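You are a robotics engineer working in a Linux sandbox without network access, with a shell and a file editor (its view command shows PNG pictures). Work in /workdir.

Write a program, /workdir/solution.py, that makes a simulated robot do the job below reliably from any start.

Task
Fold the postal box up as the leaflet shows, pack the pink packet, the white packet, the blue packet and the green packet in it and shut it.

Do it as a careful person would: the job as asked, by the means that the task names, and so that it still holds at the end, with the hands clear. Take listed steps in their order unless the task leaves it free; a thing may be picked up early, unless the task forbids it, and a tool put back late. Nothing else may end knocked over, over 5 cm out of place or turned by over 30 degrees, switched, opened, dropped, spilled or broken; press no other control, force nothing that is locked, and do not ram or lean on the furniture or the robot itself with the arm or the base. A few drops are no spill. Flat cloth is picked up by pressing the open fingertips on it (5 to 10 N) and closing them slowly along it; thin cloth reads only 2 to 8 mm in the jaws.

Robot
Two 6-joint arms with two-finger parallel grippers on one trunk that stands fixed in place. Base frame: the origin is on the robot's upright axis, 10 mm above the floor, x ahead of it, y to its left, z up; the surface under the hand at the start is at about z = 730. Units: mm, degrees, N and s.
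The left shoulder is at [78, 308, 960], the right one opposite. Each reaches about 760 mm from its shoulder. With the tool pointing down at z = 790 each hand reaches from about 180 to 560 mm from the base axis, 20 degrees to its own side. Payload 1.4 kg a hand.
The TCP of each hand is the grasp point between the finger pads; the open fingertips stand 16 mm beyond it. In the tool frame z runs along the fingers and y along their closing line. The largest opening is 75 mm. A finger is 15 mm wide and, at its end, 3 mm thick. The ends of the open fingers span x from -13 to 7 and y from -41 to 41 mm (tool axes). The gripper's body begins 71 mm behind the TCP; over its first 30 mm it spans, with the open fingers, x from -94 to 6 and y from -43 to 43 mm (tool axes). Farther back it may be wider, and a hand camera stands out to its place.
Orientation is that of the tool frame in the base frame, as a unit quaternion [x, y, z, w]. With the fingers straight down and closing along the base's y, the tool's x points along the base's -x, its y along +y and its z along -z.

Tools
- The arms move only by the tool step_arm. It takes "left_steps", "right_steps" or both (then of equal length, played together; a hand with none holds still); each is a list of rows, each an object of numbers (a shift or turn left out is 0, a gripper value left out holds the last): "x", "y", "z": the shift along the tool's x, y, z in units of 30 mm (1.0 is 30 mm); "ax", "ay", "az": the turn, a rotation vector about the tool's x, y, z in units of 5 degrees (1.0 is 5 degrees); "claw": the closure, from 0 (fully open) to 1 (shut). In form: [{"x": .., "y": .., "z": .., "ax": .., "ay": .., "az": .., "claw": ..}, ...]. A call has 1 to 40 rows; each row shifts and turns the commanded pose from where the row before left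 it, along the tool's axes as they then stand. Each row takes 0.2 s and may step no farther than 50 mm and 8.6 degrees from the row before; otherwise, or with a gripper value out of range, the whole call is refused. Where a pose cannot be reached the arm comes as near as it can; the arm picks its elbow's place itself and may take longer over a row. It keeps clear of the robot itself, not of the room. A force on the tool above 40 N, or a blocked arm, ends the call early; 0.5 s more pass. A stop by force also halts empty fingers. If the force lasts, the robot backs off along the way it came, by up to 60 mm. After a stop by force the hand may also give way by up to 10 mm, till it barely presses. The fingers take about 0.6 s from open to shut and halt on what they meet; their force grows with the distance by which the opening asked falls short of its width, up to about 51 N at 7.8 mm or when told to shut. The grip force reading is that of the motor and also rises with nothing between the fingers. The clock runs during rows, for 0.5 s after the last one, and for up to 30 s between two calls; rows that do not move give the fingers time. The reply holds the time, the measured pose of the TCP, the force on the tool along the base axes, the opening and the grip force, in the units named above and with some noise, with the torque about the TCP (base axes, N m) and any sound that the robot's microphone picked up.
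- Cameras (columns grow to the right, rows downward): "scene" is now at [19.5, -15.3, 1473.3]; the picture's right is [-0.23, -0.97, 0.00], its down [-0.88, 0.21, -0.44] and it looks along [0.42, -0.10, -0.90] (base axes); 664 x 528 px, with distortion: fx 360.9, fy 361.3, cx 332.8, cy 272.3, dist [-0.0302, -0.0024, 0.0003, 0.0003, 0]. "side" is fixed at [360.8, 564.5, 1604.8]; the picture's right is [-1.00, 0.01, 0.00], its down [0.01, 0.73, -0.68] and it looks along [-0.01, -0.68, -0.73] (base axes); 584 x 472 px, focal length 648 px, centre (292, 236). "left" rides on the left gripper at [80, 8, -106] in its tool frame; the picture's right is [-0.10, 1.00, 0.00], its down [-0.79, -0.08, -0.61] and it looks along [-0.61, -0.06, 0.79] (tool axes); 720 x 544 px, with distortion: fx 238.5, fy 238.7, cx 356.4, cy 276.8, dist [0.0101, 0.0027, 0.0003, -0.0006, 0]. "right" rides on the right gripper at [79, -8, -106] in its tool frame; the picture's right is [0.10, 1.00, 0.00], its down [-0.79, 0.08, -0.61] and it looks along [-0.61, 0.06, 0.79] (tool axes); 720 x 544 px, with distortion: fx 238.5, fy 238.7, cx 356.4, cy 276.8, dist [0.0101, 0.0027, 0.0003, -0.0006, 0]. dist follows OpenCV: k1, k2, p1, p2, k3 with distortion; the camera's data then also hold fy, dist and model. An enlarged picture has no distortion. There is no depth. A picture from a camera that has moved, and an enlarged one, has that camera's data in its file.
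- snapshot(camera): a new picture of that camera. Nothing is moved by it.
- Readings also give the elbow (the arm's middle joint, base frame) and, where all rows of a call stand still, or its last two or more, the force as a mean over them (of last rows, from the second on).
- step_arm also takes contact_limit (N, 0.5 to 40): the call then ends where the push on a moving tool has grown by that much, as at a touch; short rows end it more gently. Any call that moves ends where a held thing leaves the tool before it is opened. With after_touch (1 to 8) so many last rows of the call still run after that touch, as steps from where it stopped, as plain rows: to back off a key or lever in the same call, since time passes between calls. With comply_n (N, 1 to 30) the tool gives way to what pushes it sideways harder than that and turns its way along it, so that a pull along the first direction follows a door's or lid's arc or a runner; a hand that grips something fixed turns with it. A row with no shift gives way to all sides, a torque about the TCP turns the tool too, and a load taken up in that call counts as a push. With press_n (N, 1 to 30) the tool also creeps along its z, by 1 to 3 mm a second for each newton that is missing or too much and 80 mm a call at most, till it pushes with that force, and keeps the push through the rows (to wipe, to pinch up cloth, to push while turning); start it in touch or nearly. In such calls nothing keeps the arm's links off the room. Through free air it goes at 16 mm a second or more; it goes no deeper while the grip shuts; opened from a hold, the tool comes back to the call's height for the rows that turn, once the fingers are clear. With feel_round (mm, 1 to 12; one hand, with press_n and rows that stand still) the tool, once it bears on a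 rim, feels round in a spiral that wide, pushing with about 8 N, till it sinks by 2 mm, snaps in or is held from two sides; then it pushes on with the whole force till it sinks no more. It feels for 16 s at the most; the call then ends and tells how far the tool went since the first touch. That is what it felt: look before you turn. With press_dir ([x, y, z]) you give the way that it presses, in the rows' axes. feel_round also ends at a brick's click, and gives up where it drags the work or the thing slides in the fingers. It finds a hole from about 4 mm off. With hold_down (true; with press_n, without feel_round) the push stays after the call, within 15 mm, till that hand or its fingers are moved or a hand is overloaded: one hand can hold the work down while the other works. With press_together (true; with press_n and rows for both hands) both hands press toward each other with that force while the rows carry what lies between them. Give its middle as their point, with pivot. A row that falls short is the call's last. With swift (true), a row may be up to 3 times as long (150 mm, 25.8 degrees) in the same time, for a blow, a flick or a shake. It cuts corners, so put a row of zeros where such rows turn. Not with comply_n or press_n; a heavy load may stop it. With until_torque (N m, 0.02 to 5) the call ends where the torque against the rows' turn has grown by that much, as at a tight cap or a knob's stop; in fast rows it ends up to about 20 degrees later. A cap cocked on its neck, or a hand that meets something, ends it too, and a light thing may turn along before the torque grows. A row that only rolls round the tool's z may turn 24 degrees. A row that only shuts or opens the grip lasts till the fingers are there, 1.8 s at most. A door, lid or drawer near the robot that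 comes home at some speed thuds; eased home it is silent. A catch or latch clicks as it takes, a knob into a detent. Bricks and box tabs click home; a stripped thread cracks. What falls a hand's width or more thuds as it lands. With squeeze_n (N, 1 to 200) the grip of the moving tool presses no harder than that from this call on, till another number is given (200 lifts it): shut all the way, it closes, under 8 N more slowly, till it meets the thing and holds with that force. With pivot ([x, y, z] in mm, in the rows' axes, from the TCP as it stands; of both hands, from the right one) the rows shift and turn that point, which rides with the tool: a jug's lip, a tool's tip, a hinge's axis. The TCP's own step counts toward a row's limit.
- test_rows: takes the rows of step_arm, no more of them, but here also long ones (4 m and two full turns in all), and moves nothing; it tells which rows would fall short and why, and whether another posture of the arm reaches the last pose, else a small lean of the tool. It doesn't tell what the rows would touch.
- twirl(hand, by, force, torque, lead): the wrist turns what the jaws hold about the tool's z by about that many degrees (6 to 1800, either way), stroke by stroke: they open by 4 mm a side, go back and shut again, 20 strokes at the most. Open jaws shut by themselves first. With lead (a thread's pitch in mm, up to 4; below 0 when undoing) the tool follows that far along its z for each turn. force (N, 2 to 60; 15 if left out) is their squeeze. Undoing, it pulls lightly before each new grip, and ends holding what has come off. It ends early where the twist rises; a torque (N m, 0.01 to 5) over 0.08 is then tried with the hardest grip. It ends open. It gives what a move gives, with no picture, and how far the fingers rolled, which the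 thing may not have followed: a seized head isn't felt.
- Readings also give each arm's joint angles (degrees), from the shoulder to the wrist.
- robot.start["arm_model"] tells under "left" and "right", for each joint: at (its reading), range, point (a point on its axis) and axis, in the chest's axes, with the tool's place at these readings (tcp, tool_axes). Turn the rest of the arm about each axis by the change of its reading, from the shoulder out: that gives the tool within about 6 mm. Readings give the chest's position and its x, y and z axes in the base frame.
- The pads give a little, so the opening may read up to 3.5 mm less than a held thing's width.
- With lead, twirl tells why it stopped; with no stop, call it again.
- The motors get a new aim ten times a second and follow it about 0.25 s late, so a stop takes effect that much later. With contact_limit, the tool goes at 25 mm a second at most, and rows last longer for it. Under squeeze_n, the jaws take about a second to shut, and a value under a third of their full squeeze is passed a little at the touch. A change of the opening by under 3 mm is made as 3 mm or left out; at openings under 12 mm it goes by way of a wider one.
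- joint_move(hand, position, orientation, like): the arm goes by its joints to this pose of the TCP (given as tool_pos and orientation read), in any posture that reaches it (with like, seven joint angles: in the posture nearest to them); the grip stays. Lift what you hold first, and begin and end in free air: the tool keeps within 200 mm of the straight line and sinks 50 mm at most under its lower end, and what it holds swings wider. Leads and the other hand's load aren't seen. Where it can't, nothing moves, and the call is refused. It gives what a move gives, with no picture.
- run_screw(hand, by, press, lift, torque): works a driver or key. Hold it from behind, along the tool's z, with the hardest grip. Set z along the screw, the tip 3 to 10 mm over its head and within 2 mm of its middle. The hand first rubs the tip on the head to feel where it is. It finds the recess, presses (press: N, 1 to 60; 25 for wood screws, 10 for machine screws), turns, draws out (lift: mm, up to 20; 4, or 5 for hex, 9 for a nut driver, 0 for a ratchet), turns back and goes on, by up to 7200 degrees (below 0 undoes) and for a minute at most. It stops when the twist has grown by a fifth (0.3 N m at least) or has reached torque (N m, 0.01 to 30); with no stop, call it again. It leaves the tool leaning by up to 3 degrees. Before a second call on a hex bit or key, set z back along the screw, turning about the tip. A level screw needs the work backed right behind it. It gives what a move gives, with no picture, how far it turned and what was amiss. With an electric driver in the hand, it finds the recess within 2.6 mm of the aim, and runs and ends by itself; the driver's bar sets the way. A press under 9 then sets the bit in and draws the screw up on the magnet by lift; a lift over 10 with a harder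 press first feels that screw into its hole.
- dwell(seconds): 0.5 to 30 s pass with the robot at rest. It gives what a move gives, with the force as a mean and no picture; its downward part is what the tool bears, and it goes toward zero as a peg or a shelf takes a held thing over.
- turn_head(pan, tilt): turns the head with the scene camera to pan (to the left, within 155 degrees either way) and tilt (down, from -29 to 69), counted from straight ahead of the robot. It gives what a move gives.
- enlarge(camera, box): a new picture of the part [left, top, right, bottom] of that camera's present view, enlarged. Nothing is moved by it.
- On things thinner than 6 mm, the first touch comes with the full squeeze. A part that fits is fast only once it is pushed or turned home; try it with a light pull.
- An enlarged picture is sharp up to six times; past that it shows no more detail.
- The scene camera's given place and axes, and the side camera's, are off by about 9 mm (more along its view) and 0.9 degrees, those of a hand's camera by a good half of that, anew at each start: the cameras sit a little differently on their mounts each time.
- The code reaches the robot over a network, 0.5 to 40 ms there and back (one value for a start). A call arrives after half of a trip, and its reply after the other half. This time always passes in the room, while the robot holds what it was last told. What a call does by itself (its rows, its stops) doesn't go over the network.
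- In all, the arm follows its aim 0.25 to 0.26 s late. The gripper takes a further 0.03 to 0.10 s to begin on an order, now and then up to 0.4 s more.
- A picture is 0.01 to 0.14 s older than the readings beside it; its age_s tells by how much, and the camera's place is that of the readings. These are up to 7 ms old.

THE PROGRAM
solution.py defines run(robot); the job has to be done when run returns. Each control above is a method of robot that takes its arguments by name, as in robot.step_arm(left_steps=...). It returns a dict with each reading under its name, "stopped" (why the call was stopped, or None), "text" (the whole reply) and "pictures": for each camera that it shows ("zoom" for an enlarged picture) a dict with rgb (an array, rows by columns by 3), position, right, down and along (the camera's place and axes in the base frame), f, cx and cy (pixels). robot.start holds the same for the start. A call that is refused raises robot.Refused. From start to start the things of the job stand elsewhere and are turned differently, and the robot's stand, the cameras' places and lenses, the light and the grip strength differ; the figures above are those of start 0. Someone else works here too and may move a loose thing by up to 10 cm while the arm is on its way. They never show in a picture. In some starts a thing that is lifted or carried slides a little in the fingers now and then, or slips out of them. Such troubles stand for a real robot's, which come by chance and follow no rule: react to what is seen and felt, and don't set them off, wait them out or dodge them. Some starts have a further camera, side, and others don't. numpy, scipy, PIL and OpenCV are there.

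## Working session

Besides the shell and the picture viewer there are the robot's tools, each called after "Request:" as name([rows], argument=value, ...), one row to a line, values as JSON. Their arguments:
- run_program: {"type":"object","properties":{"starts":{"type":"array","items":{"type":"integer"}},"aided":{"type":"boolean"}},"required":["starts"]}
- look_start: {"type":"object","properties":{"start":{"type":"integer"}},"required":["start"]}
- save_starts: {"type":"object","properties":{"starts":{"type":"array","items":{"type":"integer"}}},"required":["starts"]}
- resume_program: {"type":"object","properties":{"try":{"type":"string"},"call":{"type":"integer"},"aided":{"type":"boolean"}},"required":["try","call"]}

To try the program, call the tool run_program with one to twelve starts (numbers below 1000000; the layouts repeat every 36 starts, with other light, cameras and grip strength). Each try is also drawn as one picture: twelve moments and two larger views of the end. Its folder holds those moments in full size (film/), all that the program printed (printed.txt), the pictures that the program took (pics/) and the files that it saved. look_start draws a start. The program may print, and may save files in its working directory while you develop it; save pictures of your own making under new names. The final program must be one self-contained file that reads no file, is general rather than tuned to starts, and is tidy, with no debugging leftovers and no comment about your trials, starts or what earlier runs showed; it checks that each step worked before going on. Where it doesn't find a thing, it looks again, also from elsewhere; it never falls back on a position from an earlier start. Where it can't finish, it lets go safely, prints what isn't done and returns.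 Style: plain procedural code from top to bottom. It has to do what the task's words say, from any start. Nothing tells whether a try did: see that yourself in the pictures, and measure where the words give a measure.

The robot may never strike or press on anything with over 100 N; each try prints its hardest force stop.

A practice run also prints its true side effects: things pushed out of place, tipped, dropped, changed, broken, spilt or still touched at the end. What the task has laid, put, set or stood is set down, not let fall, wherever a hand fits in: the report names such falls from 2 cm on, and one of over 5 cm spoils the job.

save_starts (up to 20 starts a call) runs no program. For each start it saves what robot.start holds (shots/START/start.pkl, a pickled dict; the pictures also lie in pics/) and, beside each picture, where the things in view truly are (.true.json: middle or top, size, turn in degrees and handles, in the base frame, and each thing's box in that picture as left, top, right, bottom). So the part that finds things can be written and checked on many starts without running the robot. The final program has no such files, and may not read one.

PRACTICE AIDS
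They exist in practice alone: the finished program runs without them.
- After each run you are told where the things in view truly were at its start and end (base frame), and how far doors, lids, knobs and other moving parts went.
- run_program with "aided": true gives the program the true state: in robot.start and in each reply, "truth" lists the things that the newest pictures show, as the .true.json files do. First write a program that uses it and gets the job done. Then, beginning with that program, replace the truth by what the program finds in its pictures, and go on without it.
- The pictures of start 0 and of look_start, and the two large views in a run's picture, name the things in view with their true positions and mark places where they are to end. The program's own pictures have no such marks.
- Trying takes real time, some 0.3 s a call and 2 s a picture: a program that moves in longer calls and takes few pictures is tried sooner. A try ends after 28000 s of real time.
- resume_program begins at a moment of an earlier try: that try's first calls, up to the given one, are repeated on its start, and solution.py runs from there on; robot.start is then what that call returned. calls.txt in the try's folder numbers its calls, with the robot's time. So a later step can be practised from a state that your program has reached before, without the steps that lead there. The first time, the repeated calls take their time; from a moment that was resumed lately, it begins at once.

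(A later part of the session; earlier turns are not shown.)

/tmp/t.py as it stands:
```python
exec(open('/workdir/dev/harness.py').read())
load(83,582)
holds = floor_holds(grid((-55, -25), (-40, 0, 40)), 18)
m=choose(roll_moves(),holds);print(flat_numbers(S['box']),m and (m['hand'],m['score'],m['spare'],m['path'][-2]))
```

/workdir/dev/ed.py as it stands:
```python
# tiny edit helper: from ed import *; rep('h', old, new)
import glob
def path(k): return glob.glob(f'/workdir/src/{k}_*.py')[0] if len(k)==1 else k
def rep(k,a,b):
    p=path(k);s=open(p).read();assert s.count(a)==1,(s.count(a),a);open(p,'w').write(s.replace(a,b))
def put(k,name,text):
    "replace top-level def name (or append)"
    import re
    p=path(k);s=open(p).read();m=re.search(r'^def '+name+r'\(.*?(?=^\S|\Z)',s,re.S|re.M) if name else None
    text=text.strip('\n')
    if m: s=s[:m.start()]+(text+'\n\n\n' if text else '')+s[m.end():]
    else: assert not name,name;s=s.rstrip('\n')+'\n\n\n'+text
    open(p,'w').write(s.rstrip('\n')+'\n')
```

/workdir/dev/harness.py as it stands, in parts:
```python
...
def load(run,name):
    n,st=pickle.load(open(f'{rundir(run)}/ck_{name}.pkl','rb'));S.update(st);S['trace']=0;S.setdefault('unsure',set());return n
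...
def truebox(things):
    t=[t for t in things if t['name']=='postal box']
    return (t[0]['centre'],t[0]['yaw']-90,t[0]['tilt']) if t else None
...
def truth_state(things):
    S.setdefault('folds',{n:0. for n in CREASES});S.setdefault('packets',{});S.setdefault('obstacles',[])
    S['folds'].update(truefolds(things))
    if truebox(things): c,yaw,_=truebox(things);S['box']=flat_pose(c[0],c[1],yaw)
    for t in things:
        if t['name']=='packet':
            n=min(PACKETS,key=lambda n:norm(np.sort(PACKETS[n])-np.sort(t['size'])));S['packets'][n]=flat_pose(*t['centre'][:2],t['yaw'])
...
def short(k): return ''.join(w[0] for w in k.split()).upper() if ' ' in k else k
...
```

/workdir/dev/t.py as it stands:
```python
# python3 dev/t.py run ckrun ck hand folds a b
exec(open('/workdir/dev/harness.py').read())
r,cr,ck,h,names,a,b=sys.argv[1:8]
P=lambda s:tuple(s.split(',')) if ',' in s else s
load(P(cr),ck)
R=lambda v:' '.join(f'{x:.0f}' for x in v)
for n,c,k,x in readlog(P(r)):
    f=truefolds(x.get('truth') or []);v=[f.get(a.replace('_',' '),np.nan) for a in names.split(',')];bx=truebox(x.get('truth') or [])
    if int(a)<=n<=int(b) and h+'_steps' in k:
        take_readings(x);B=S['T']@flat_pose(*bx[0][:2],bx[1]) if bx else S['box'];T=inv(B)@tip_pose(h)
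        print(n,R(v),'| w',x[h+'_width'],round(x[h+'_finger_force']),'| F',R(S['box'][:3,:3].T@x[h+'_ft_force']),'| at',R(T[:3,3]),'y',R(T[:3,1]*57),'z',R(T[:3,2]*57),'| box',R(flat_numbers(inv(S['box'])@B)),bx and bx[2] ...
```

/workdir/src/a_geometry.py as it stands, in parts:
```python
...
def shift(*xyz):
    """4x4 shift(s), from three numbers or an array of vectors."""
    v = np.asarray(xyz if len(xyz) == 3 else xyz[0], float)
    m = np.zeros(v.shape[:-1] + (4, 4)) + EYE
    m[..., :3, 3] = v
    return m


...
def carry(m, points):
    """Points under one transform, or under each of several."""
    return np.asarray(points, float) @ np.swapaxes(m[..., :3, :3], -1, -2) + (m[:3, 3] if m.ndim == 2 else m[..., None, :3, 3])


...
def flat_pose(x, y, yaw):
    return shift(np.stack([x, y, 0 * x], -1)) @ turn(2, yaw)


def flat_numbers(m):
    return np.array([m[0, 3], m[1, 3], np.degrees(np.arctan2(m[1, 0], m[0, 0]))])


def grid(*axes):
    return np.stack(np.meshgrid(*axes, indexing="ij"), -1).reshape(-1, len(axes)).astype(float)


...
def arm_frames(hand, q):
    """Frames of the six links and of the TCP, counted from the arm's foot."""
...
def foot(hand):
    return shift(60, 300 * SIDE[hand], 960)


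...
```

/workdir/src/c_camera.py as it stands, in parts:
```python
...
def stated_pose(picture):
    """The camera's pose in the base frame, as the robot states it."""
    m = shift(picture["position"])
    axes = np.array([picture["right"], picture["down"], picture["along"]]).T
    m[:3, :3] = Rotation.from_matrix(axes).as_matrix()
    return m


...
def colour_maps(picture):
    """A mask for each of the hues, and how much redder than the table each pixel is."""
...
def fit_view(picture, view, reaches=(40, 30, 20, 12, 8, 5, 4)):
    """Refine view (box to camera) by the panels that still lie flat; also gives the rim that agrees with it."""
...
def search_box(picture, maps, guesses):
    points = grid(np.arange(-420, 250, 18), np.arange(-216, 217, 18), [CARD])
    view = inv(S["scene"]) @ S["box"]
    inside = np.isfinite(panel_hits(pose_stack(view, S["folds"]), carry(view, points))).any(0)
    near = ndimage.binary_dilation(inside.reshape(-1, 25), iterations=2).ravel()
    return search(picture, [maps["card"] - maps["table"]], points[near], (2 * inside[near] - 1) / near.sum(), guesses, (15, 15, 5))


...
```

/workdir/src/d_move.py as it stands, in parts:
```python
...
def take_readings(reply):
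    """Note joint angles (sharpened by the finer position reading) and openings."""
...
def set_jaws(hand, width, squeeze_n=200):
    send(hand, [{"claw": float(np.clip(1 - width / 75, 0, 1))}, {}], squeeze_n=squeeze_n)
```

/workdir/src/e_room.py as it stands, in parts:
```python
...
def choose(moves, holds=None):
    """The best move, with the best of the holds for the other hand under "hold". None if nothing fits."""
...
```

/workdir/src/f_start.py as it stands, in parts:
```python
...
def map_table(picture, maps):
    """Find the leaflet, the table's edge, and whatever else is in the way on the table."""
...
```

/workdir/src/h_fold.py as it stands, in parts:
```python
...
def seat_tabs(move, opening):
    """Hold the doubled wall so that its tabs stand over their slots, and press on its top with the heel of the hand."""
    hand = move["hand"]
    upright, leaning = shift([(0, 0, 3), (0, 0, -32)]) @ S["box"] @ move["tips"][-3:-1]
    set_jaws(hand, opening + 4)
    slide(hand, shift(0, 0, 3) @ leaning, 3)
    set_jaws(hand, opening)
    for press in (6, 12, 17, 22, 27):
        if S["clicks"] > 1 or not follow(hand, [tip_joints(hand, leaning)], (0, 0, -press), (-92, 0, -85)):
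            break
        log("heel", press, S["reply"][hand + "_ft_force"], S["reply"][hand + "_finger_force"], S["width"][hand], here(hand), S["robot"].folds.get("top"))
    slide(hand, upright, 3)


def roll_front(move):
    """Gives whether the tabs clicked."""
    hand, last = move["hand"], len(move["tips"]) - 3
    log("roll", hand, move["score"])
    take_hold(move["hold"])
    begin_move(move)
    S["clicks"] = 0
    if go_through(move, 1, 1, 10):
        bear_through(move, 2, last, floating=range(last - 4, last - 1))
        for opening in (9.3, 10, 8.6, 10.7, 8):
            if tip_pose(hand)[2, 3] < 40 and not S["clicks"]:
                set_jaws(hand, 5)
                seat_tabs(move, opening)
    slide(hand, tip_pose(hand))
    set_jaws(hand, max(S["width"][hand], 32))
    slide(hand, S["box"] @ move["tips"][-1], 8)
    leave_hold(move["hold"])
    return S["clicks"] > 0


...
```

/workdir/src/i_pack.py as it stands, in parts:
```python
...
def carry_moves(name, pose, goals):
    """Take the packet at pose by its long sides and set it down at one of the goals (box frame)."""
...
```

```bash
cd /workdir; dev/o;python3 dev/t.py 88 86 592 left front,top,inner 608 624
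```

```text
/workdir/runs/088_start25
[592] roll left 29.3
[613] STOPPED stopped in row 2 (left hand): the held thing left the tool
[618] STOPPED out of reach
[621] heel 6 [7.3, -2.5, 8.3] 5.3 10.3 [88.6 37.6 26. ] 69.4
[622] heel 12 [0.4, 2.1, 12.7] 5.3 10.3 [88.4 38.1 25.1] 69.6
[623] heel 17 [3.0, -0.5, 15.1] 5.4 10.3 [88.6 38.  24.4] 69.6
[624] heel 22 [3.2, 1.1, 20.5] 5.2 10.3 [88.1 38.2 23.8] 69.7
[625] heel 27 [2.7, 0.2, 26.4] 5.0 10.3 [89.2 39.5 23. ] 69.7
[631] heel 6 [3.3, -0.5, 6.9] 8.5 11.2 [88.2 37.7 25.9] 69.8
[632] heel 12 [1.1, -0.3, 12.2] 8.1 11.2 [88.7 38.4 24.9] 70.0
[633] heel 17 [0.9, 1.4, 15.6] 8.1 11.2 [88.3 38.3 24.2] 70.0
[634] heel 22 [3.6, -1.1, 21.2] 7.8 11.2 [89.4 39.2 23.5] 70.0
[635] heel 27 [-0.3, 1.4, 25.4] 7.3 11.2 [88.6 40.2 23. ] 70.1
[640] STOPPED stopped in row 2 (left hand): the held thing left the tool
[641] heel 6 [6.3, -2.8, 6.3] 54.3 8.5 [89.  47.5 24.5] 69.9
[642] heel 12 [2.4, -0.8, 9.7] 53.8 8.5 [88.5 50.1 24.4] 69.8
[643] heel 17 [-5.1, 2.1, 17.7] 54.4 8.5 [88.6 50.2 24.2] 69.8
[644] heel 22 [-1.0, 0.9, 19.2] 54.6 8.5 [88.6 49.7 23.7] 69.9
[645] heel 27 [-3.3, 3.4, 23.7] 54.0 8.5 [88.3 50.3 23.6] 70.0
[650] STOPPED stopped in row 2 (left hand): the held thing left the tool
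[651] heel 6 [-1.0, 0.3, 8.8] 8.5 12.0 [87.4 50.2 24.8] 70.4
[652] heel 12 [-5.9, 3.1, 9.9] 8.3 12.0 [88.7 49.2 24.5] 70.4
[653] heel 17 [3.7, -1.1, 15.1] 7.6 12.0 [87.6 50.1 24.3] 70.5
[654] heel 22 [2.2, -0.9, 17.5] 7.9 12.0 [88.5 49.6 23.9] 70.5
[655] heel 27 [-2.2, 1.6, 22.7] 7.8 12.0 [87.5 50.4 23.4] 70.5
[661] heel 6 [4.7, -2.9, 8.2] 17.7 9.0 [88.2 46.7 23. ] 71.4
[662] heel 12 [-3.5, 2.6, 12.4] 18.0 8.8 [88.  46.7 22.9] 71.6
[663] heel 17 [7.9, -4.1, 13.8] 17.1 9.0 [87.6 48.7 22.2] 72.0
[664] heel 22 [-3.1, 0.7, 20.4] 18.0 9.1 [88.5 47.3 21.8] 77.0
[665] TEXT heard: click, click
[665] heel 27 [4.9, -2.3, 23.2] 17.8 9.1 [88.  49.8 20.9] 80.4
[676] look [307.  38.  73.] err [ 0.7 -0.6 -0.7] 0.78 0.54 front 90/90 top 80/80 inner 99/99
[676] CHECKPOINT front
609 91 58 42 | w 36.5 0 | F 4 3 18 | at 77 41 48 y 57 -1 -6 z -6 1 -57 | box -0 -0 1 0 
610 88 97 52 | w 32.8 1 | F -1 0 5 | at 81 46 14 y 57 -1 0 z 0 -0 -57 | box -0 -0 1 0 
611 89 96 63 | w 24.4 9 | F 1 6 6 | at 84 46 13 y 57 -1 1 z 1 1 -57 | box -0 -0 1 0 
612 89 78 90 | w 17.6 13 | F 2 -1 4 | at 86 46 13 y 57 -1 -0 z -0 0 -57 | box -0 -0 1 0 
613 90 70 109 | w 10.3 4 | F -1 0 -0 | at 90 49 14 y 57 -1 0 z 0 1 -57 | box 1 -1 1 0 the held thing left the tool; 
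614 90 70 109 | w 10.5 3 | F 2 0 5 | at 89 48 14 y 57 -1 0 z 0 0 -57 | box 1 -4 1 0 
616 90 70 109 | w 10.4 4 | F 2 4 5 | at 89 48 14 y 57 -1 0 z 0 0 -57 | box 1 -4 1 0 
617 90 70 110 | w 8.7 31 | F 1 3 5 | at 89 48 14 y 57 -1 0 z 0 0 -57 | box 1 -4 1 0 
618 90 70 109 | w 13.7 0 | F 0 3 -0 | at 89 49 14 y 57 -1 1 z 1 0 -57 | box 1 -4 1 0 
619 90 70 108 | w 13.8 1 | F 2 8 3 | at 87 39 26 y 57 -2 1 z 2 26 -51 | box 1 -4 1 0 
620 90 70 110 | w 8.8 21 | F 2 3 2 | at 88 40 26 y 57 -2 1 z 2 26 -51 | box 1 -4 1 0 
621 90 69 109 | w 10.3 5 | F -0 -8 8 | at 88 40 26 y 57 -2 1 z 2 26 -51 | box 1 -4 1 0 
622 90 70 109 | w 10.3 5 | F 2 0 13 | at 88 40 25 y 57 -2 1 z 2 26 -51 | box 1 -4 1 0 
623 90 70 108 | w 10.3 5 | F 0 -3 15 | at 88 40 24 y 57 -2 1 z 2 26 -51 | box 1 -4 1 0 
624 90 70 108 | w 10.3 5 | F 2 -3 20 | at 88 41 24 y 57 -2 1 z 2 25 -51 | box 1 -4 1 0 
```

```bash
cd /workdir/dev; cat > /tmp/e.py <<'EOF'
from ed import *
rep('h',"for opening in (9.3, 10, 8.6, 10.7, 8):","for opening in (8, 8.5, 7.5, 8.8, 8, 7, 9.3, 8):")
rep('h',"                set_jaws(hand, 5)\n","")
rep('h',"set_jaws(hand, opening + 4)","set_jaws(hand, 13)")
rep('h',"(6, 12, 17, 22, 27)","(8, 15, 20, 24, 28, 31)")
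EOF
PYTHONPATH=. python3 /tmp/e.py; cd ..; cat src/c_camera.py src/f_start.py
```

```text
# ---------------------------------------------------------------- pictures

def stated_pose(picture):
    """The camera's pose in the base frame, as the robot states it."""
    m = shift(picture["position"])
    axes = np.array([picture["right"], picture["down"], picture["along"]]).T
    m[:3, :3] = Rotation.from_matrix(axes).as_matrix()
    return m


def to_pixels(picture, points):
    """Pixels of points that are given in the camera's frame."""
    z = np.maximum(points[..., 2], 1)
    x, y = points[..., 0] / z, points[..., 1] / z
    if picture.get("dist") is not None:
        k1, k2, p1, p2, k3 = picture["dist"]
        r = np.minimum(x * x + y * y, 4)
        g = 1 + k1 * r + k2 * r * r + k3 * r ** 3
        x, y = (x * g + 2 * p1 * x * y + p2 * (r + 2 * x * x), y * g + p1 * (r + 2 * y * y) + 2 * p2 * x * y)
    return np.stack([picture["cx"] + picture["f"] * x, picture["cy"] + picture.get("fy", picture["f"]) * y], -1) - 0.5


def sample(image, pixels):
    """Image values at pixel positions of any shape; zero outside the image."""
    xy = np.clip(pixels, -1e4, 1e4).astype(np.float32)
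    grid = xy.reshape(-1, xy.shape[-2], 2)
    values = cv2.remap(image, grid[..., 0], grid[..., 1], cv2.INTER_LINEAR)
    return values.reshape(xy.shape[:-1] + image.shape[2:])


# Log ratios of red to green and of green to blue, counted from the table's; tolerance; least log brightness.
HUES = {"table": (0, 0, 0.15, -1.3), "card": (0.44, 0.17, 0.18, -1.5), "white": (0.24, -0.15, 0.13, -0.1),
        "pink": (0.72, -0.3, 0.28, -1.5), "blue": (-0.2, -0.7, 0.45, -1.5), "green": (-0.6, 0.38, 0.48, -1.5)}


def colour_maps(picture):
    """A mask for each of the hues, and how much redder than the table each pixel is."""
    rgb = cv2.GaussianBlur(picture["rgb"].astype(np.float32), (0, 0), 0.8) + 2
    logs = np.log(np.dstack([rgb[..., :2] / rgb[..., 1:], rgb[..., 1]]))
    green = (logs[..., 1] - logs[..., 0] > 0.25) & (logs[..., 0] < -0.1) & (logs[..., 2] > 3)
    table = np.median(logs[green], 0) if green.mean() > 0.02 else np.float32([-0.25, 0.14, 4.4])
    red, yellow, light = np.moveaxis(logs - table, -1, 0)
    maps = {name: np.float32((np.hypot(red - a, yellow - b) < spread) & (light > least))
            for name, (a, b, spread, least) in HUES.items()}
    return {**maps, "redness": rgb[..., 0] - np.exp(table[0]) * rgb[..., 1], "light": light}


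def free_edges(poses):
    """Numbers of the edge frames that a camera at the origin sees against what lies beyond the box."""
    frames = poses[EDGE_PANEL] @ EDGES
    across = unit(np.cross(frames[:, :3, 0], frames[:, :3, 3]))
    across *= np.sign((across * frames[:, :3, 1]).sum(1))[:, None]
    return np.flatnonzero(np.all([np.isinf(panel_hits(poses, frames[:, :3, 3] + d * across)).all(0) for d in (2.5, 5, 8)], 0))


def trace_rim(picture, maps, poses, edges, reach):
    """Where card meets table near those edges. Gives their panels, their points in the flat blank, the pixels
    found and the outward normals there."""
    frames = poses[EDGE_PANEL[edges]] @ EDGES[edges]
    along, outward, normal, middle = np.moveaxis(frames[:, :3], -1, 0)
    half = -CARD / 2 * np.sign((middle * normal).sum(1))[:, None]
    points = middle + half * normal
    at = to_pixels(picture, points)
    out = unit((to_pixels(picture, points + along) - at)[:, ::-1] * [1, -1])
    out *= np.sign(((to_pixels(picture, points + outward) - at) * out).sum(1))[:, None]
    thick = np.maximum(((to_pixels(picture, middle - half * normal) - at) * out).sum(1), 0)
    steps = np.arange(-reach, reach + 0.1, 0.5)
    n = out[:, None]
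    line = at[:, None] + steps[:, None] * n
    drop = sample(maps["redness"], line - 0.75 * n) - sample(maps["redness"], line + 0.75 * n)
    fits = (sample(maps["card"], line - 2.5 * n) > 0.9) & (sample(maps["table"], line + (3 + thick[:, None, None]) * n) > 0.9)
    score = drop * fits * (1 - 0.5 * np.abs(steps) / reach)
    i = np.arange(len(at))
    j = np.clip(score.argmax(1), 1, len(steps) - 2)
    for _ in range(2):
        j = np.clip(j + (drop[i, j + 1] > drop[i, j]) - (drop[i, j - 1] > drop[i, j]).astype(int), 1, len(steps) - 2)
    peak = (drop[i, j + 1] - drop[i, j - 1]) / (2 * drop[i, j] - drop[i, j + 1] - drop[i, j - 1] + 1e-6)
    found = at + (steps[j] + 0.25 * np.clip(peak, -1, 1))[:, None] * out
    good = (score[i, j] > 1.5) & (points[:, 2] > 20)
    return EDGE_PANEL[edges][good], (EDGES[edges, :, 3] + half * (0, 0, 1, 0))[good], found[good], out[good]


def rim_errors(picture, poses, traced):
    panels, points, found, out = traced
    return ((to_pixels(picture, (poses[panels] @ points[..., None])[:, :3, 0]) - found) * out).sum(1)


def fit_view(picture, view, reaches=(40, 30, 20, 12, 8, 5, 4)):
    """Refine view (box to camera) by the panels that still lie flat; also gives the rim that agrees with it."""
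    maps, poses = colour_maps(picture), pose_stack(EYE, S["folds"])
    edges = free_edges(view @ poses)
    edges = edges[poses[EDGE_PANEL[edges], 2, 2] > 0.9995]
    for reach in reaches:
        traced = trace_rim(picture, maps, view @ poses, edges, reach)
        fit = least_squares(lambda x: np.r_[rim_errors(picture, motion(x) @ view @ poses, traced), x * reach / 40],
                            np.zeros(6), loss="cauchy", f_scale=reach / 8, max_nfev=15)
        view = motion(fit.x) @ view
    agree = np.abs(rim_errors(picture, view @ poses, traced)) < 0.7
    return view, tuple(part[agree] for part in traced)


def hand_camera(hand, q, cal=None):
    """True pose of a hand's camera in the table frame."""
    cal = S["cal"][hand] if cal is None else cal
    return true_frames(hand, q, cal)[-1] @ S["mount"][hand] @ motion(cal[18:24])


def fit_arm(hand, sights):
    """Calibrate an arm from (joint readings, picture, traced rim, panel poses) of several views."""
    qs = np.array([sight[0] for sight in sights])

    def errors(x):
        cameras = inv(hand_camera(hand, qs + np.c_[x[24:] * 0.12, np.zeros((len(qs), 5))],
                                  CAL_MEAN + CAL_SPREAD * x[:24]))
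        return np.concatenate([rim_errors(picture, camera @ poses, traced) / 0.6
                               for camera, (_, picture, traced, poses) in zip(cameras, sights)] + [x])

    fit = least_squares(errors, np.r_[(S["cal"][hand] - CAL_MEAN) / CAL_SPREAD, np.zeros(len(qs))], method="lm")
    S["cal"][hand] = CAL_MEAN + CAL_SPREAD * fit.x[:24]
    return 0.6 * np.sqrt(np.mean(fit.fun[:-len(fit.x)] ** 2))


# ---------------------------------------------------------------- finding things with the scene camera

def search(picture, layers, points, weights, guesses, spread):
    """The flat pose, near one of the guesses (x, y, yaw), at which the points best agree with the layers of a
    picture, each point having a weight for each layer. Also gives the agreement."""
    rng = np.random.default_rng(0)
    layers = np.atleast_3d(cv2.GaussianBlur(np.dstack(layers), (0, 0), 1))
    for shrink in 0.65 ** np.arange(8):
        scores = np.concatenate([
            sample(layers, to_pixels(picture, carry(inv(S["scene"]) @ flat_pose(*some.T), points))).reshape(len(some), -1)
            @ np.ravel(weights) for some in np.array_split(guesses, len(guesses) // 500 + 1)])
        best = guesses[np.argsort(-scores)[:12]]
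        guesses = np.vstack([best, *best + rng.normal(size=(25, len(best), 3)) * spread * shrink])
    return flat_pose(*best[0]), scores.max()


def search_box(picture, maps, guesses):
    points = grid(np.arange(-420, 250, 18), np.arange(-216, 217, 18), [CARD])
    view = inv(S["scene"]) @ S["box"]
    inside = np.isfinite(panel_hits(pose_stack(view, S["folds"]), carry(view, points))).any(0)
    near = ndimage.binary_dilation(inside.reshape(-1, 25), iterations=2).ravel()
    return search(picture, [maps["card"] - maps["table"]], points[near], (2 * inside[near] - 1) / near.sum(), guesses, (15, 15, 5))


def search_packet(picture, maps, name):
    """A packet is a block of its colour with a white label on top, and table or card around it."""
    half = np.array(PACKETS[name]) / 2
    points = grid(np.arange(-55, 56, 5), np.arange(-45, 46, 5), [half[2]])
    beyond = (np.abs(points[:, :2]) - half[:2]).max(1)
    label = (np.abs(points[:, :2]) < (17, 12)).all(1)
    body, ring = (beyond < 0) & ~label, (beyond > 3) & (beyond < 18)
    points[label, 2] *= 2
    weights = np.c_[body / body.sum() - ring / ring.sum(), 0.5 * label / label.sum(), ring / ring.sum() - body / body.sum()]
    spots = grid(np.arange(190, 900, 10), np.arange(-700, 700, 10), [half[2]])
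    ground = maps["table"] + maps["card"]
    pixels = to_pixels(picture, carry(inv(S["scene"]), spots))
    blob = sample(cv2.blur(maps[name] - ground, (15, 15)) + cv2.blur(ground - maps[name], (45, 45)), pixels)
    guesses = np.vstack([grid([x], [y], np.arange(0, 180, 20)) for x, y, _ in spots[np.argsort(-blob)[:80]]])
    return search(picture, [maps[name], maps["white"], ground], points, weights / 2.5, guesses, (4, 4, 9))


def search_leaflet(picture, maps):
    """The leaflet is a board of 420 by 305 mm that leans back from its lower edge and faces the robot."""
    points = grid(np.arange(-262.5, 263, 21), np.r_[-40, -25, -8, 8, 25, 40:300:35], [0])
    board = (np.abs(points[:, 0]) < 210) & (points[:, 1] > 0)
    points[points[:, 1] > 0] = carry(turn(0, 60), points[points[:, 1] > 0])
    guesses = grid(np.arange(150, 900, 35), np.arange(-750, 750, 35), np.arange(-150, -29, 12))
    guesses[:, 2] += np.degrees(np.arctan2(guesses[:, 1], guesses[:, 0]))
    weights = np.c_[1 - 2 * board, 0.3 * board, 2 * board] / np.where(board, board.sum(), (~board).sum())[:, None]
    drawings = np.minimum(cv2.blur(maps["card"], (25, 25)), cv2.blur(maps["white"], (25, 25)))
    return search(picture, [maps["table"], maps["white"] + maps["card"], drawings], points, weights,
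                  guesses[norm(guesses[:, :2], axis=1) < 900], (15, 15, 5))
# ---------------------------------------------------------------- getting to know the place

def wake(robot):
    """Take the first readings and swing both arms up and out of the scene camera's view."""
    start = robot.start
    S.clear()
    S.update(robot=robot, q={}, width={}, unsure=set(), packets={}, obstacles=[], folds=dict.fromkeys(CREASES, 0.0),
             table_z=735.0, cal=dict.fromkeys(SIDE, CAL_MEAN), aim={hand: read_tcp(start, hand) for hand in SIDE})
    S["mount"] = {hand: inv(S["aim"][hand]) @ stated_pose(start["pictures"][hand]) for hand in SIDE}
    take_readings(start)
    S["want"] = dict(S["q"])
    for hand in SIDE:
        raised = np.r_[S["q"][hand][0], PARKED[1:]]
        follow(hand, np.vstack([joint_line(S["q"][hand], raised, 4)[1:], joint_line(raised, PARKED, 4)[1:]]))
    robot.turn_head(pan=0, tilt=62)


def scene_picture():
    S["scene_picture"] = S["robot"].snapshot(camera="scene")["pictures"]["scene"]
    return S["scene_picture"]


def box_picture():
    """An enlarged picture of the part of the scene camera's view that holds the box."""
    height, width = S["scene_picture"]["rgb"].shape[:2]
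    frames = pose_stack(inv(S["scene"]) @ S["box"], S["folds"])[EDGE_PANEL] @ EDGES
    pixels = to_pixels(S["scene_picture"], frames[:, :3, 3])
    half = np.array([width, height]) / 2 * min(((np.ptp(pixels, axis=0) + 36) / (width, height)).max(), 0.95)
    middle = np.clip((pixels.min(0) + pixels.max(0)) / 2, half + 1, (width - 2, height - 2) - half)
    return S["robot"].enlarge(camera="scene", box=np.r_[middle - half, middle + half].astype(int).tolist())["pictures"]["zoom"]


def find_blank():
    """Find the flat blank. It also tells how high over the table the scene camera is, and how it is tilted."""
    for pan in (0, -20, 20):
        S["robot"].turn_head(pan=pan, tilt=62)
        picture = scene_picture()
        stated = stated_pose(picture)
        S["scene"], S["box"] = shift(0, 0, -S["table_z"]) @ stated, EYE
        S["box"], agreement = search_box(picture, colour_maps(picture),
                                         grid(np.arange(200, 700, 40), np.arange(-480, 481, 40), np.arange(0, 360, 15)))
        log("blank", agreement * 100)
        if agreement > 0.35:
            view, _ = fit_view(box_picture(), inv(S["scene"]) @ S["box"], (24, 16, 10, 6, 4, 3))
            scene = turn(2, flat_numbers(stated @ view)[2]) @ inv(view)
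            S["table_z"] = stated[2, 3] - scene[2, 3]
            scene[:2, 3] = stated[:2, 3]
            S["scene"], S["box"] = scene, scene @ view
            return
    raise GiveUp("the flat box is not in sight")


def map_table(picture, maps):
    """Find the leaflet, the table's edge, and whatever else is in the way on the table."""
    leaflet, _ = search_leaflet(picture, maps)
    S["obstacles"] = [(leaflet @ turn(0, 60) @ shift(0, 152, -60), (210, 152, 60))]
    cells, view = MAP.reshape(-1, 3), inv(S["scene"])
    green = ndimage.binary_opening(sample(maps["table"], to_pixels(picture, carry(view, MAP))) > 0.5)
    # The line of sight to each cell, as a string of balls.
    sights = np.insert(cells + (S["scene"][:3, 3] - cells) * np.r_[0, 0.02, 0.1:0.8:0.05][:, None, None], 3, 18, -1)
    work = np.any([block_gaps(sights[:2], *block).min(0) < 0 for block in work_blocks().values()], 0).reshape(green.shape)
    hidden = np.any([ball_gaps(sights[2:], robot_balls(hand, S["q"][hand], 75)[:BODY + 8]).min(0) < 15 for hand in SIDE]
                    + [block_gaps(sights, *trunk_blocks()[0]).min(0) < 0], 0).reshape(green.shape)
    parts, _ = ndimage.label(green | work)
    free = parts == np.bincount(parts[work]).argmax()
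    table = cv2.fillConvexPoly(np.zeros(free.shape, np.uint8), cv2.convexHull(cv2.findNonZero(np.uint8(free))), 1) > 0
    S["table"] = 10 * (ndimage.distance_transform_edt(table) - ndimage.distance_transform_edt(~table))
    things = (S["table"] > 25) & ~(green | work | hidden)
    things |= (block_gaps(sights[0], leaflet @ shift(0, 97, 0), (192, 79, 1)) < 0).reshape(free.shape)
    S["clear"] = 10 * ndimage.distance_transform_edt(~things)


def view_poses(hand):
    """Joint angles from which a hand's camera sees the blank: as unlike each other as can be."""
    rng = np.random.default_rng(0)
    middle = S["box"][:3, 3]
    toward = np.degrees(np.arctan2(*(middle - foot(hand)[:3, 3])[1::-1]))
    lean, roll, spin, x, y, far = rng.uniform((-45, -40, -100, -130, -150, 180), (25, 40, 100, 130, 150, 290), (1200, 6)).T
    lies = turn(2, toward) @ turn(1, lean) @ turn(0, roll) @ turn(2, spin) @ turn(1, 180)
    tips = shift(middle + np.c_[x, y, 0 * x]) @ lies @ shift(np.outer(far, (0.3, 0, -0.95)) - (80, 0, -122))
    qs = tip_joints(hand, tips[(lies[:, 2] @ (0.3, 0, -0.95, 0) > 0.6) & (tips[:, 2, 3] > 55)])
    qs = qs[(joint_room(qs) > 5) & (qs[:, 2] > 40)]
    qs = qs[spare_room(robot_balls(hand, qs, 0), work_blocks()) > 40]
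    chosen = [PARKED]
    for _ in range(min(11, len(qs))):
        chosen.append(qs[cdist(qs, chosen, "seuclidean", V=qs.var(0) + 1).min(1).argmax()])
    return sorted(chosen[1:], key=lambda q: q[5])


def calibrate(hand):
    """Learn where an arm's fingertips truly are from how its camera sees the blank's rim."""
    sights = []
    set_jaws(hand, 0)
    for q in view_poses(hand):
        if find_way(hand, q) is None:
            continue
        travel(hand, q)
        take_readings(S["robot"].dwell(seconds=0.5))
        picture = S["robot"].snapshot(camera=hand)["pictures"][hand]
        view, traced = fit_view(picture, inv(hand_camera(hand, S["q"][hand])) @ S["box"])
        before = S["cal"][hand]
        sights.append((S["q"][hand], picture, traced, pose_stack(S["box"], S["folds"])))
        if len(traced[0]) < 70 or (rms := fit_arm(hand, sights)) > 0.6:
            S["cal"][hand] = before
            sights.pop()
    park(hand)
    log("cal", hand, len(sights), locals().get("rms", 0) * 100)
    return len(sights) >= 6


# ---------------------------------------------------------------- keeping track of the work

def fit_box(picture, maps, reaches):
    """Refine the box's place, and a little its folds, by its outline against the table.
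    Gives the share of that outline which agrees."""
    names, known = list(CREASES), np.array(list(S["folds"].values()))
    view = inv(S["scene"]) @ S["box"]

    def poses(x):
        return pose_stack(view @ flat_pose(*x[:3]), dict(zip(names, known + x[3:])))

    x, edges = np.zeros(3 + len(names)), free_edges(pose_stack(view, S["folds"]))
    trust = np.r_[0.02, 0.02, 0.05, np.where(known > 3, 0.25, 3)]
    for reach in reaches:
        traced = trace_rim(picture, maps, poses(x), edges, reach)
        x = least_squares(lambda x: np.r_[np.arcsinh(rim_errors(picture, poses(x), traced) * 8 / reach), x * trust],
                          x, loss="soft_l1", max_nfev=6).x
    S["box"] = S["box"] @ flat_pose(*x[:3])
    return np.sum(np.abs(rim_errors(picture, poses(x), traced)) < 1.5) / len(edges)


def look(*moved):
    """Park the arms, and measure where the box stands and how far the named creases are folded."""
    park(*SIDE)
    picture = box_picture()
    true_look(picture, moved)
    maps = colour_maps(picture)
    S["box"], agreement = search_box(picture, maps, flat_numbers(S["box"]) + grid((-20, 0, 20), (-20, 0, 20), (-6, 0, 6)))
    share = fit_box(picture, maps, (14, 8, 5, 4))
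    after_look(agreement, share)


def look_at_packets():
    park(*SIDE)
    picture = scene_picture()
    maps = colour_maps(picture)
    for name in PACKETS:
        pose, agreement = search_packet(picture, maps, name)
        if agreement > 0.58:
            S["packets"][name] = pose
        else:
            log("packet unseen", name, agreement * 100)
```

```bash
cd /workdir; cat > dev/looks.py <<'EOF'
import glob,pickle
def all_looks(pat='*'):
    out=[]
    for p in sorted(glob.glob(f'/workdir/runs/{pat}/looks.pkl')):
        with open(p,'rb') as f:
            while True:
                try: d=pickle.load(f)
                except Exception: break
                d['run']=p.split('/')[-2];out.append(d)
    return out
EOF
cat > /tmp/t.py <<'EOF'
exec(open('/workdir/dev/harness.py').read());exec(open('/workdir/dev/looks.py').read())
L=all_looks();print(len(L))
print(' | '.join(f"{i} {d['run'][1:3]}:"+','.join(f"{short(k)}{d['true'].get(k,-99):.0f}" for k in d['moved']) for i,d in enumerate(L)))
EOF
python3 /tmp/t.py
```

```text
141
0 66:LS-99 | 1 66:LS-99 | 2 66:LS-99 | 3 66:LS-99 | 4 66:LS-99 | 5 66: | 6 66: | 7 66: | 8 66: | 9 66:RS-99 | 10 66:RS-99 | 11 66:RS-99 | 12 66:RS-99 | 13 66:RS-99 | 14 66: | 15 66: | 16 66: | 17 66: | 18 66:LFE-99,LS-99 | 19 66:RFE-99,RS-99 | 20 66:LBE-99,LS-99 | 21 66:RBE-99,RS-99 | 22 66:inner-99,top-99 | 23 66:inner-99,top-99 | 24 66:inner-99,top-99 | 25 66:front-99,top-99,inner-99 | 26 66:front-99,top-99,inner-99 | 27 67:LS19 | 28 67:LS31 | 29 67:LS58 | 30 67:LS66 | 31 67:LS75 | 32 67:LS78 | 33 67:RS-0 | 34 67:RS4 | 35 67:RS16 | 36 67:RS30 | 37 67:RS35 | 38 67:RS57 | 39 67:RS66 | 40 67:RS73 | 41 68:LS19 | 42 68:LS31 | 43 68:LS57 | 44 68:LS73 | 45 68:LS78 | 46 68:LS80 | 47 68: | 48 68:RS0 | 49 68:RS17 | 50 68:RS27 | 51 68:RS54 | 52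 68:RS70 | 53 68:RS78 | 54 68: | 55 68:LFE82,LS69 | 56 68:RFE82,RS69 | 57 68:LBE3,LS80 | 58 68:LBE83,LS70 | 59 68: | 60 68:RBE86,RS64 | 61 68: | 62 68: | 63 68: | 64 68: | 65 68:inner16,top-0 | 66 68:inner28,top-0 | 67 68:inner31,top1 | 68 68:inner56,top1 | 69 68:inner63,top1 | 70 69: | 71 69:front35,top2,inner62 | 72 69:front44,top2,inner66 | 73 70:inner46,top1 | 74 70: | 75 70:front10,top-0,inner50 | 76 70:front9,top-0,inner53 | 77 71: | 78 71:top-2 | 79 71:top-1 | 80 71:top1 | 81 71:top1 | 82 71:top1 | 83 71:top1 | 84 71:top1 | 85 71:top1 | 86 71:top1 | 87 72: | 88 72:top-0 | 89 72:top0 | 90 72:top1 | 91 72:top1 | 92 72:top1 | 93 72:top1 | 94 72:top1 | 95 72:top1 | 96 72:top1 | 97 73: | 98 73:inner16 | 99 73:front60,top7,inner27 | 100 73:front60,top8,inner27 | 101 74:LS81 | 102 74:RS79 | 103 74:front56,top15,inner25 | 104 74:front56,top15,inner26 | 105 75:front47,top1,inner24 | 106 75:front28,top49,inner18 | 107 75:front49,top49,inner21 | 108 76:front49,top16,inner61 | 109 77:front38,top46,inner20 | 110 78:front51,top55,inner29 | 111 79:front51,top51,inner60 | 112 82:front55,top1,inner18 | 113 82:LS81 | 114 82:RS79 | 115 82:front58,top2,inner15 | 116 83:front35,top51,inner19 | 117 83:front90,top74,inner105 | 118 83:flap3 | 119 83:flap16 | 120 83:flap33 | 121 83:flap59 | 122 83:RS90 | 123 83:RW1 | 124 83:RW1 | 125 83:RW18 | 126 83:RW34 | 127 83:RW68 | 128 83:RW89 | 129 83:LW19 | 130 83:LW35 | 131 83:LW69 | 132 83:LW95 | 133 83:back13,lid-1 | 134 83:back30,lid-1 | 135 84:front51,top50,inner61 | 136 85:front52,top49,inner64 | 137 86:LS81 | 138 86:front50,top52,inner58 | 139 87:front90,top80,inner99 | 140 88:front90,top80,inner99
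```

```bash
cd /workdir; cat > /tmp/t.py <<'EOF'
exec(open('/workdir/dev/harness.py').read());exec(open('/workdir/dev/looks.py').read())
L=all_looks()
im=[L[i]['picture']['rgb'] for i in (43,58,98,116,126,134)]
print(im[0].shape,L[43]['picture']['f'])
im=[cv2.resize(x,(664,528)) for x in im]
cv2.imwrite('dev/a.png',np.vstack([np.hstack(im[:3]),np.hstack(im[3:])])[...,::-1])
EOF
python3 /tmp/t.py
```

```text
(524, 664, 3) 777.7
```

View /workdir/dev/a.png

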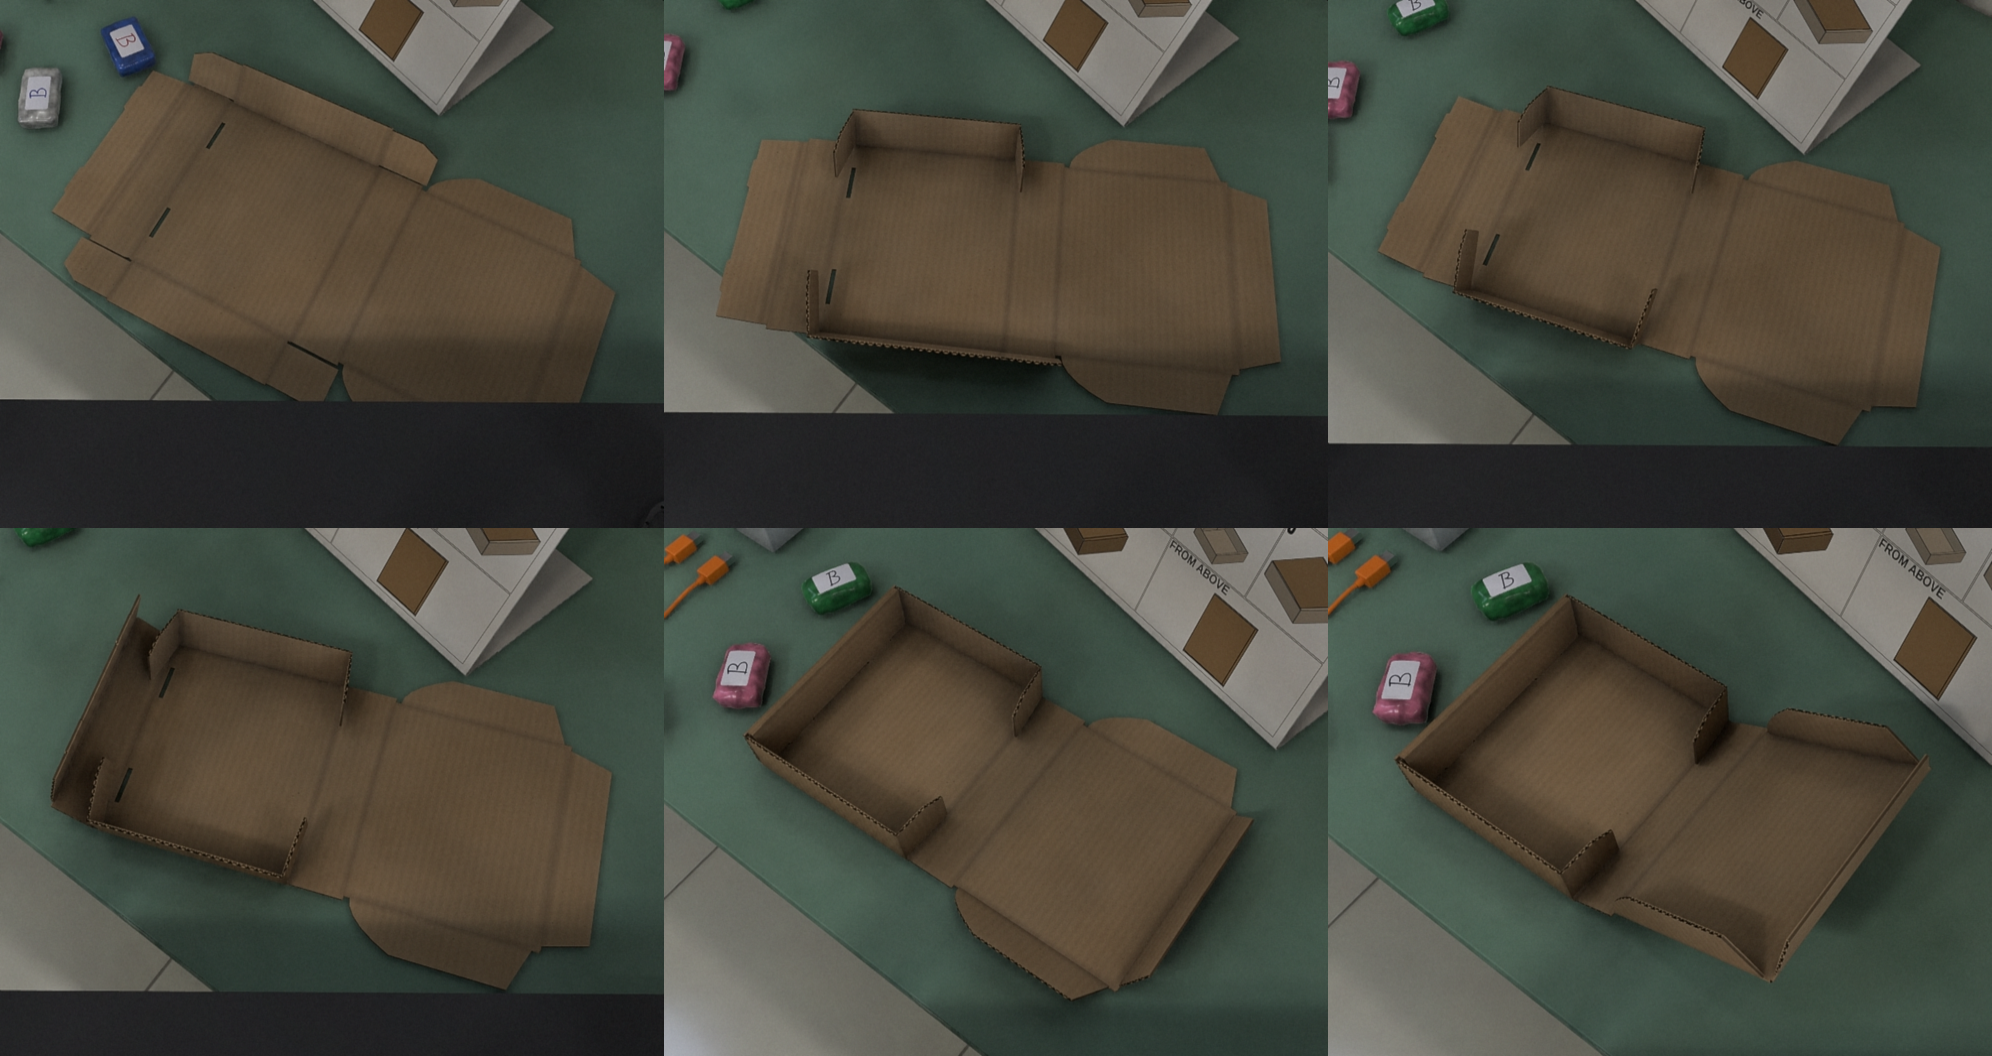

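```bash
cd /workdir; cat dev/t_map.py; ls shots | tr '\n' ' '; ls runs/*/ck_cal.pkl | cut -d/ -f2 | tr '\n' ' '; nproc; df -h /workdir | tail -1; cat runs/068_start25/printed.txt | tail -3
```

```text
exec(open('/workdir/dev/harness.py').read());exec(open('/workdir/dev/steps.py').read())
S.update(table_z=740.,cal=dict.fromkeys(SIDE,CAL_MEAN),packets={},obstacles=[],table=np.full((120,180),99.))
R={}
for i,(n,M,H) in enumerate(steplist()):
    if i%2!=int(sys.argv[1]): continue
    t=time.time();r=[]
    for p in grid((35,55,75,95),(370,430,490),(70,0,-70,-140)):
        S['box']=flat_pose(p[1],p[2],p[0]);m=choose(M,H);r.append(max(m['score'],0) if m else -1)
    r=np.array(r).reshape(4,3,4)
    print(f'{i:02d} {n:16s}',' | '.join(' '.join(''.join('.' if v<0 else str(int(v/10)) for v in row) for row in h) for h in r),f'{(time.time()-t)/48:.2f}',flush=True)
0 1 10 11 12 13 14 15 16 17 18 19 2 20 21 22 23 24 25 26 27 28 29 3 30 31 32 33 34 35 4 5 6 7 8 9 007_start25 012_start25 065_start24 066_start25 2
/dev/vda        252G  7.0G   75G   9% /
```

```bash
cd /workdir; cat dev/t_find.py; cat dev/steps.py
```

```text
exec(open('/workdir/dev/harness.py').read())
import json
ims=[]
for s in eval(sys.argv[1]):
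    st=pickle.load(open(f'shots/{s}/start.pkl','rb'))
    th=json.load(open(f'shots/{s}/pics/000_side.true.json'))['things']
    S.clear();truth_state(th);B=S['box'];S['table_z']=truebox(th)[0][2]-1.5
    p=st['pictures']['scene'];S['scene']=shift(0,0,-740)@stated_pose(p);S['box']=flat_pose(400,0,0)
    t=time.time();maps=colour_maps(p)
    b,sc=search_box(p,maps,grid(np.arange(200,700,40),np.arange(-450,451,40),np.arange(0,360,15)));t1=time.time()
    view,tr=fit_view(p,inv(S['scene'])@b,(12,8,5,4,3));e=flat_numbers(inv(B)@b);S['scene']=B@inv(view);S['box']=B
    out=[]
    for n in PACKETS:
        P,k=search_packet(p,maps,n);d=flat_numbers(inv(S['packets'][n])@P);out.append(f'{k:.2f} {norm(d[:2]):.0f} {(d[2]+90)%180-90:.0f}')
    L,k=search_leaflet(p,maps)
    print(s,f'{sc:.2f}',e.round(),len(tr[0]),' | '.join(out),f'L {k:.2f}',flat_numbers(L).round(),f'{t1-t:.1f} {time.time()-t1:.1f}')
    im=p['rgb'][...,::-1].copy()
    cv2.polylines(im,[to_pixels(p,carry(inv(S['scene'])@L@turn(0,60),[(-210,0,0),(210,0,0),(210,305,0),(-210,305,0)])).astype('i4')],True,(0,0,255),2)
    ims.append(cv2.resize(im[:400,200:],(232,200)))
while len(ims)%9: ims.append(ims[0]*0)
cv2.imwrite('dev/a.png',np.vstack([np.hstack(ims[i:i+9]) for i in range(0,len(ims),9)]))
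def steplist():
    F=S['folds']=dict.fromkeys(CREASES,0.)
    for n in ('right side','left side'):
        yield 'lift '+n,lift_moves(n,44,(0,-35,35)),None
        F[n]=45;yield 'nip '+n,nip_moves(n,146,(0,-35,35)),None
        F[n]=80
    for n in ('left front ear','right front ear','left back ear','right back ear'):
        a=np.linspace(0,160,10)
        yield n,push_moves(n,{n:a},crease_moment(n,a)/36,[(0,36)],(0,.5)),floor_holds([(x,y) for x in (-170,-50,50,120) for y in (-40,40)],12)
        F[n]=84
    yield 'lift inner',lift_moves('inner',44,(0,-25,25)),None
    F['inner']=64;F['top']=10
    H=floor_holds([(x,y) for x in (-55,-25) for y in (-40,0,40)],20)
    yield 'raise',raise_moves(),H
    F.update(front=38,top=30);S['plan']=((35,24,-4,-5,40),(25,15,-3,-22,70),(0,10,0,-20,90),(-12,10,0,-20,90))
    yield 'roll',roll_moves(),H
    F.update({'front':90,'top':78,'inner':102,'left side':89,'right side':89});F.update({k:90 for k in F if 'front ear' in k})
    for n in ('right wing','left wing','flap'):
        yield 'lift '+n,lift_moves(n,44,(0,-25,25)),None
        F[n]=45;yield 'nip '+n,nip_moves(n,172,(0,-25,25)),None
        F[n]=57 if n=='flap' else 90
    yield 'hoist',hoist_moves(42),floor_holds([(x,y) for x in (0,30) for y in (-30,0,30)],14)
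    F['back']=13
    f={'back':np.r_[np.linspace(13,90,8),90],'lid':np.r_[0,[8]*7,15]}
    yield 'up',push_moves('lid',f,np.r_[0,[1.5]*8],[(0,155),(-40,155),(40,155)],(0,.3),('flap',)),floor_holds([(x,y) for x in (20,45) for y in (-30,0,30)],14,{'back':90,'lid':18})
    F['back']=27
    yield 'swing',swing_moves(),stop_holds(1,{'back':90,'lid':62})
    F.update(back=90,lid=62)
    yield 'tuck',tuck_moves(),stop_holds(-1,{'back':90,'lid':70})
```

```bash
cd /workdir; cat > dev/fakesurvey.py <<'EOF'
import json
def fake_survey(s):
    p_=f'/workdir/dev/sv_{s}.pkl'
    if os.path.exists(p_): S.update(pickle.load(open(p_,'rb')));return
    st=pickle.load(open(f'/workdir/shots/{s}/start.pkl','rb'))
    th=json.load(open(f'/workdir/shots/{s}/pics/000_side.true.json'))['things']+json.load(open(f'/workdir/shots/{s}/pics/000_scene.true.json'))['things']
    r=S.get('robot');S.clear();S.update(robot=r,q={},width={},unsure=set(),cal=dict.fromkeys(SIDE,CAL_MEAN));truth_state(th);B=S['box'];S['table_z']=truebox(th)[0][2]-1.5
    S['folds']=dict.fromkeys(CREASES,0.);take_readings(st);S.pop('reply')
    p=S['scene_picture']=st['pictures']['scene'];S['scene']=shift(0,0,-740)@stated_pose(p);S['box']=flat_pose(400,0,0);maps=colour_maps(p)
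    b,sc=search_box(p,maps,flat_numbers(B)+grid((-20,0,20),(-20,0,20),(0,)))
    view,tr=fit_view(p,inv(S['scene'])@b,(12,8,5,4,3));S['scene']=B@inv(view);S['box']=B
    map_table(p,maps)
    S['q']=dict.fromkeys(SIDE,PARKED);S['want']=dict(S['q']);S['aim']={h:foot(h)@arm_frames(h,PARKED)[-1] for h in SIDE};S['things']=th
    pickle.dump({k:v for k,v in S.items() if k!='robot'},open(p_,'wb'))
EOF
cat > /tmp/t.py <<'EOF'
exec(open('/workdir/dev/harness.py').read());exec(open('/workdir/dev/fakesurvey.py').read())
ims=[]
for s in range(36):
    fake_survey(s);o=[]
    for n,P in S['packets'].items():
        m=choose(carry_moves(n,P,[inv(S['box'])@P]))
        h=min(SIDE,key=lambda h:norm((P-foot(h))[:2,3]));d=(P-foot(h))[:2,3]
        if not m or m['score']<15: o.append(f"{n[0]} {norm(d):.0f}@{(flat_numbers(P)[2]-np.degrees(np.arctan2(d[1],d[0]))+90)%180-90:.0f}:{m and round(m['score'])}")
    if o: print(s,*o,end=' | ')
    im=np.zeros((120,180,3),'u1');im[S['table']>0]=(90,130,90);im[S['clear']<1]=(200,200,200);im=cv2.resize(im,None,fx=2,fy=2,interpolation=0)
    px=lambda P:np.int32((P[:,:2]-MAP[0,0,:2])[:,::-1]/5)
    for k,(_,_,_,ol) in PANELS.items(): cv2.fillPoly(im,[px(carry(S['box'],np.insert(ol,2,0,1)))],(40,100,200) if k=='floor' else (60,120,160))
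    for n,P in S['packets'].items(): cv2.fillPoly(im,[px(carry(P,[(35,22,0),(-35,22,0),(-35,-22,0),(35,-22,0)]))],(255,80,255))
    for h in SIDE: cv2.circle(im,px(foot(h)[None,:3,3])[0].tolist(),120,(255,255,0))
    im=im[::-1,::-1][10:205,40:320].copy();cv2.putText(im,str(s),(3,190),0,.6,(255,255,255));ims.append(im)
cv2.imwrite('dev/a.png',np.vstack([np.hstack(ims[i:i+6]) for i in range(0,36,6)]))
EOF
time python3 /tmp/t.py
```

```text
3 b 617@74:None | 4 g 699@-13:None | 5 g 698@35:None | 7 w 588@82:None | 8 g 610@-85:14 | 10 b 624@15:8 | 11 g 668@84:None | 13 g 535@-32:None | 16 p 663@-77:None | 17 b 663@-9:None g 700@-13:None | 18 g 650@72:None | 19 p 695@9:None | 20 b 615@46:None g 715@10:None | 22 b 667@-50:None | 23 p 674@-8:None | 26 g 711@-83:None | 31 g 687@51:None | 
real	0m26.597s
user	0m31.832s
sys	0m2.078s
```

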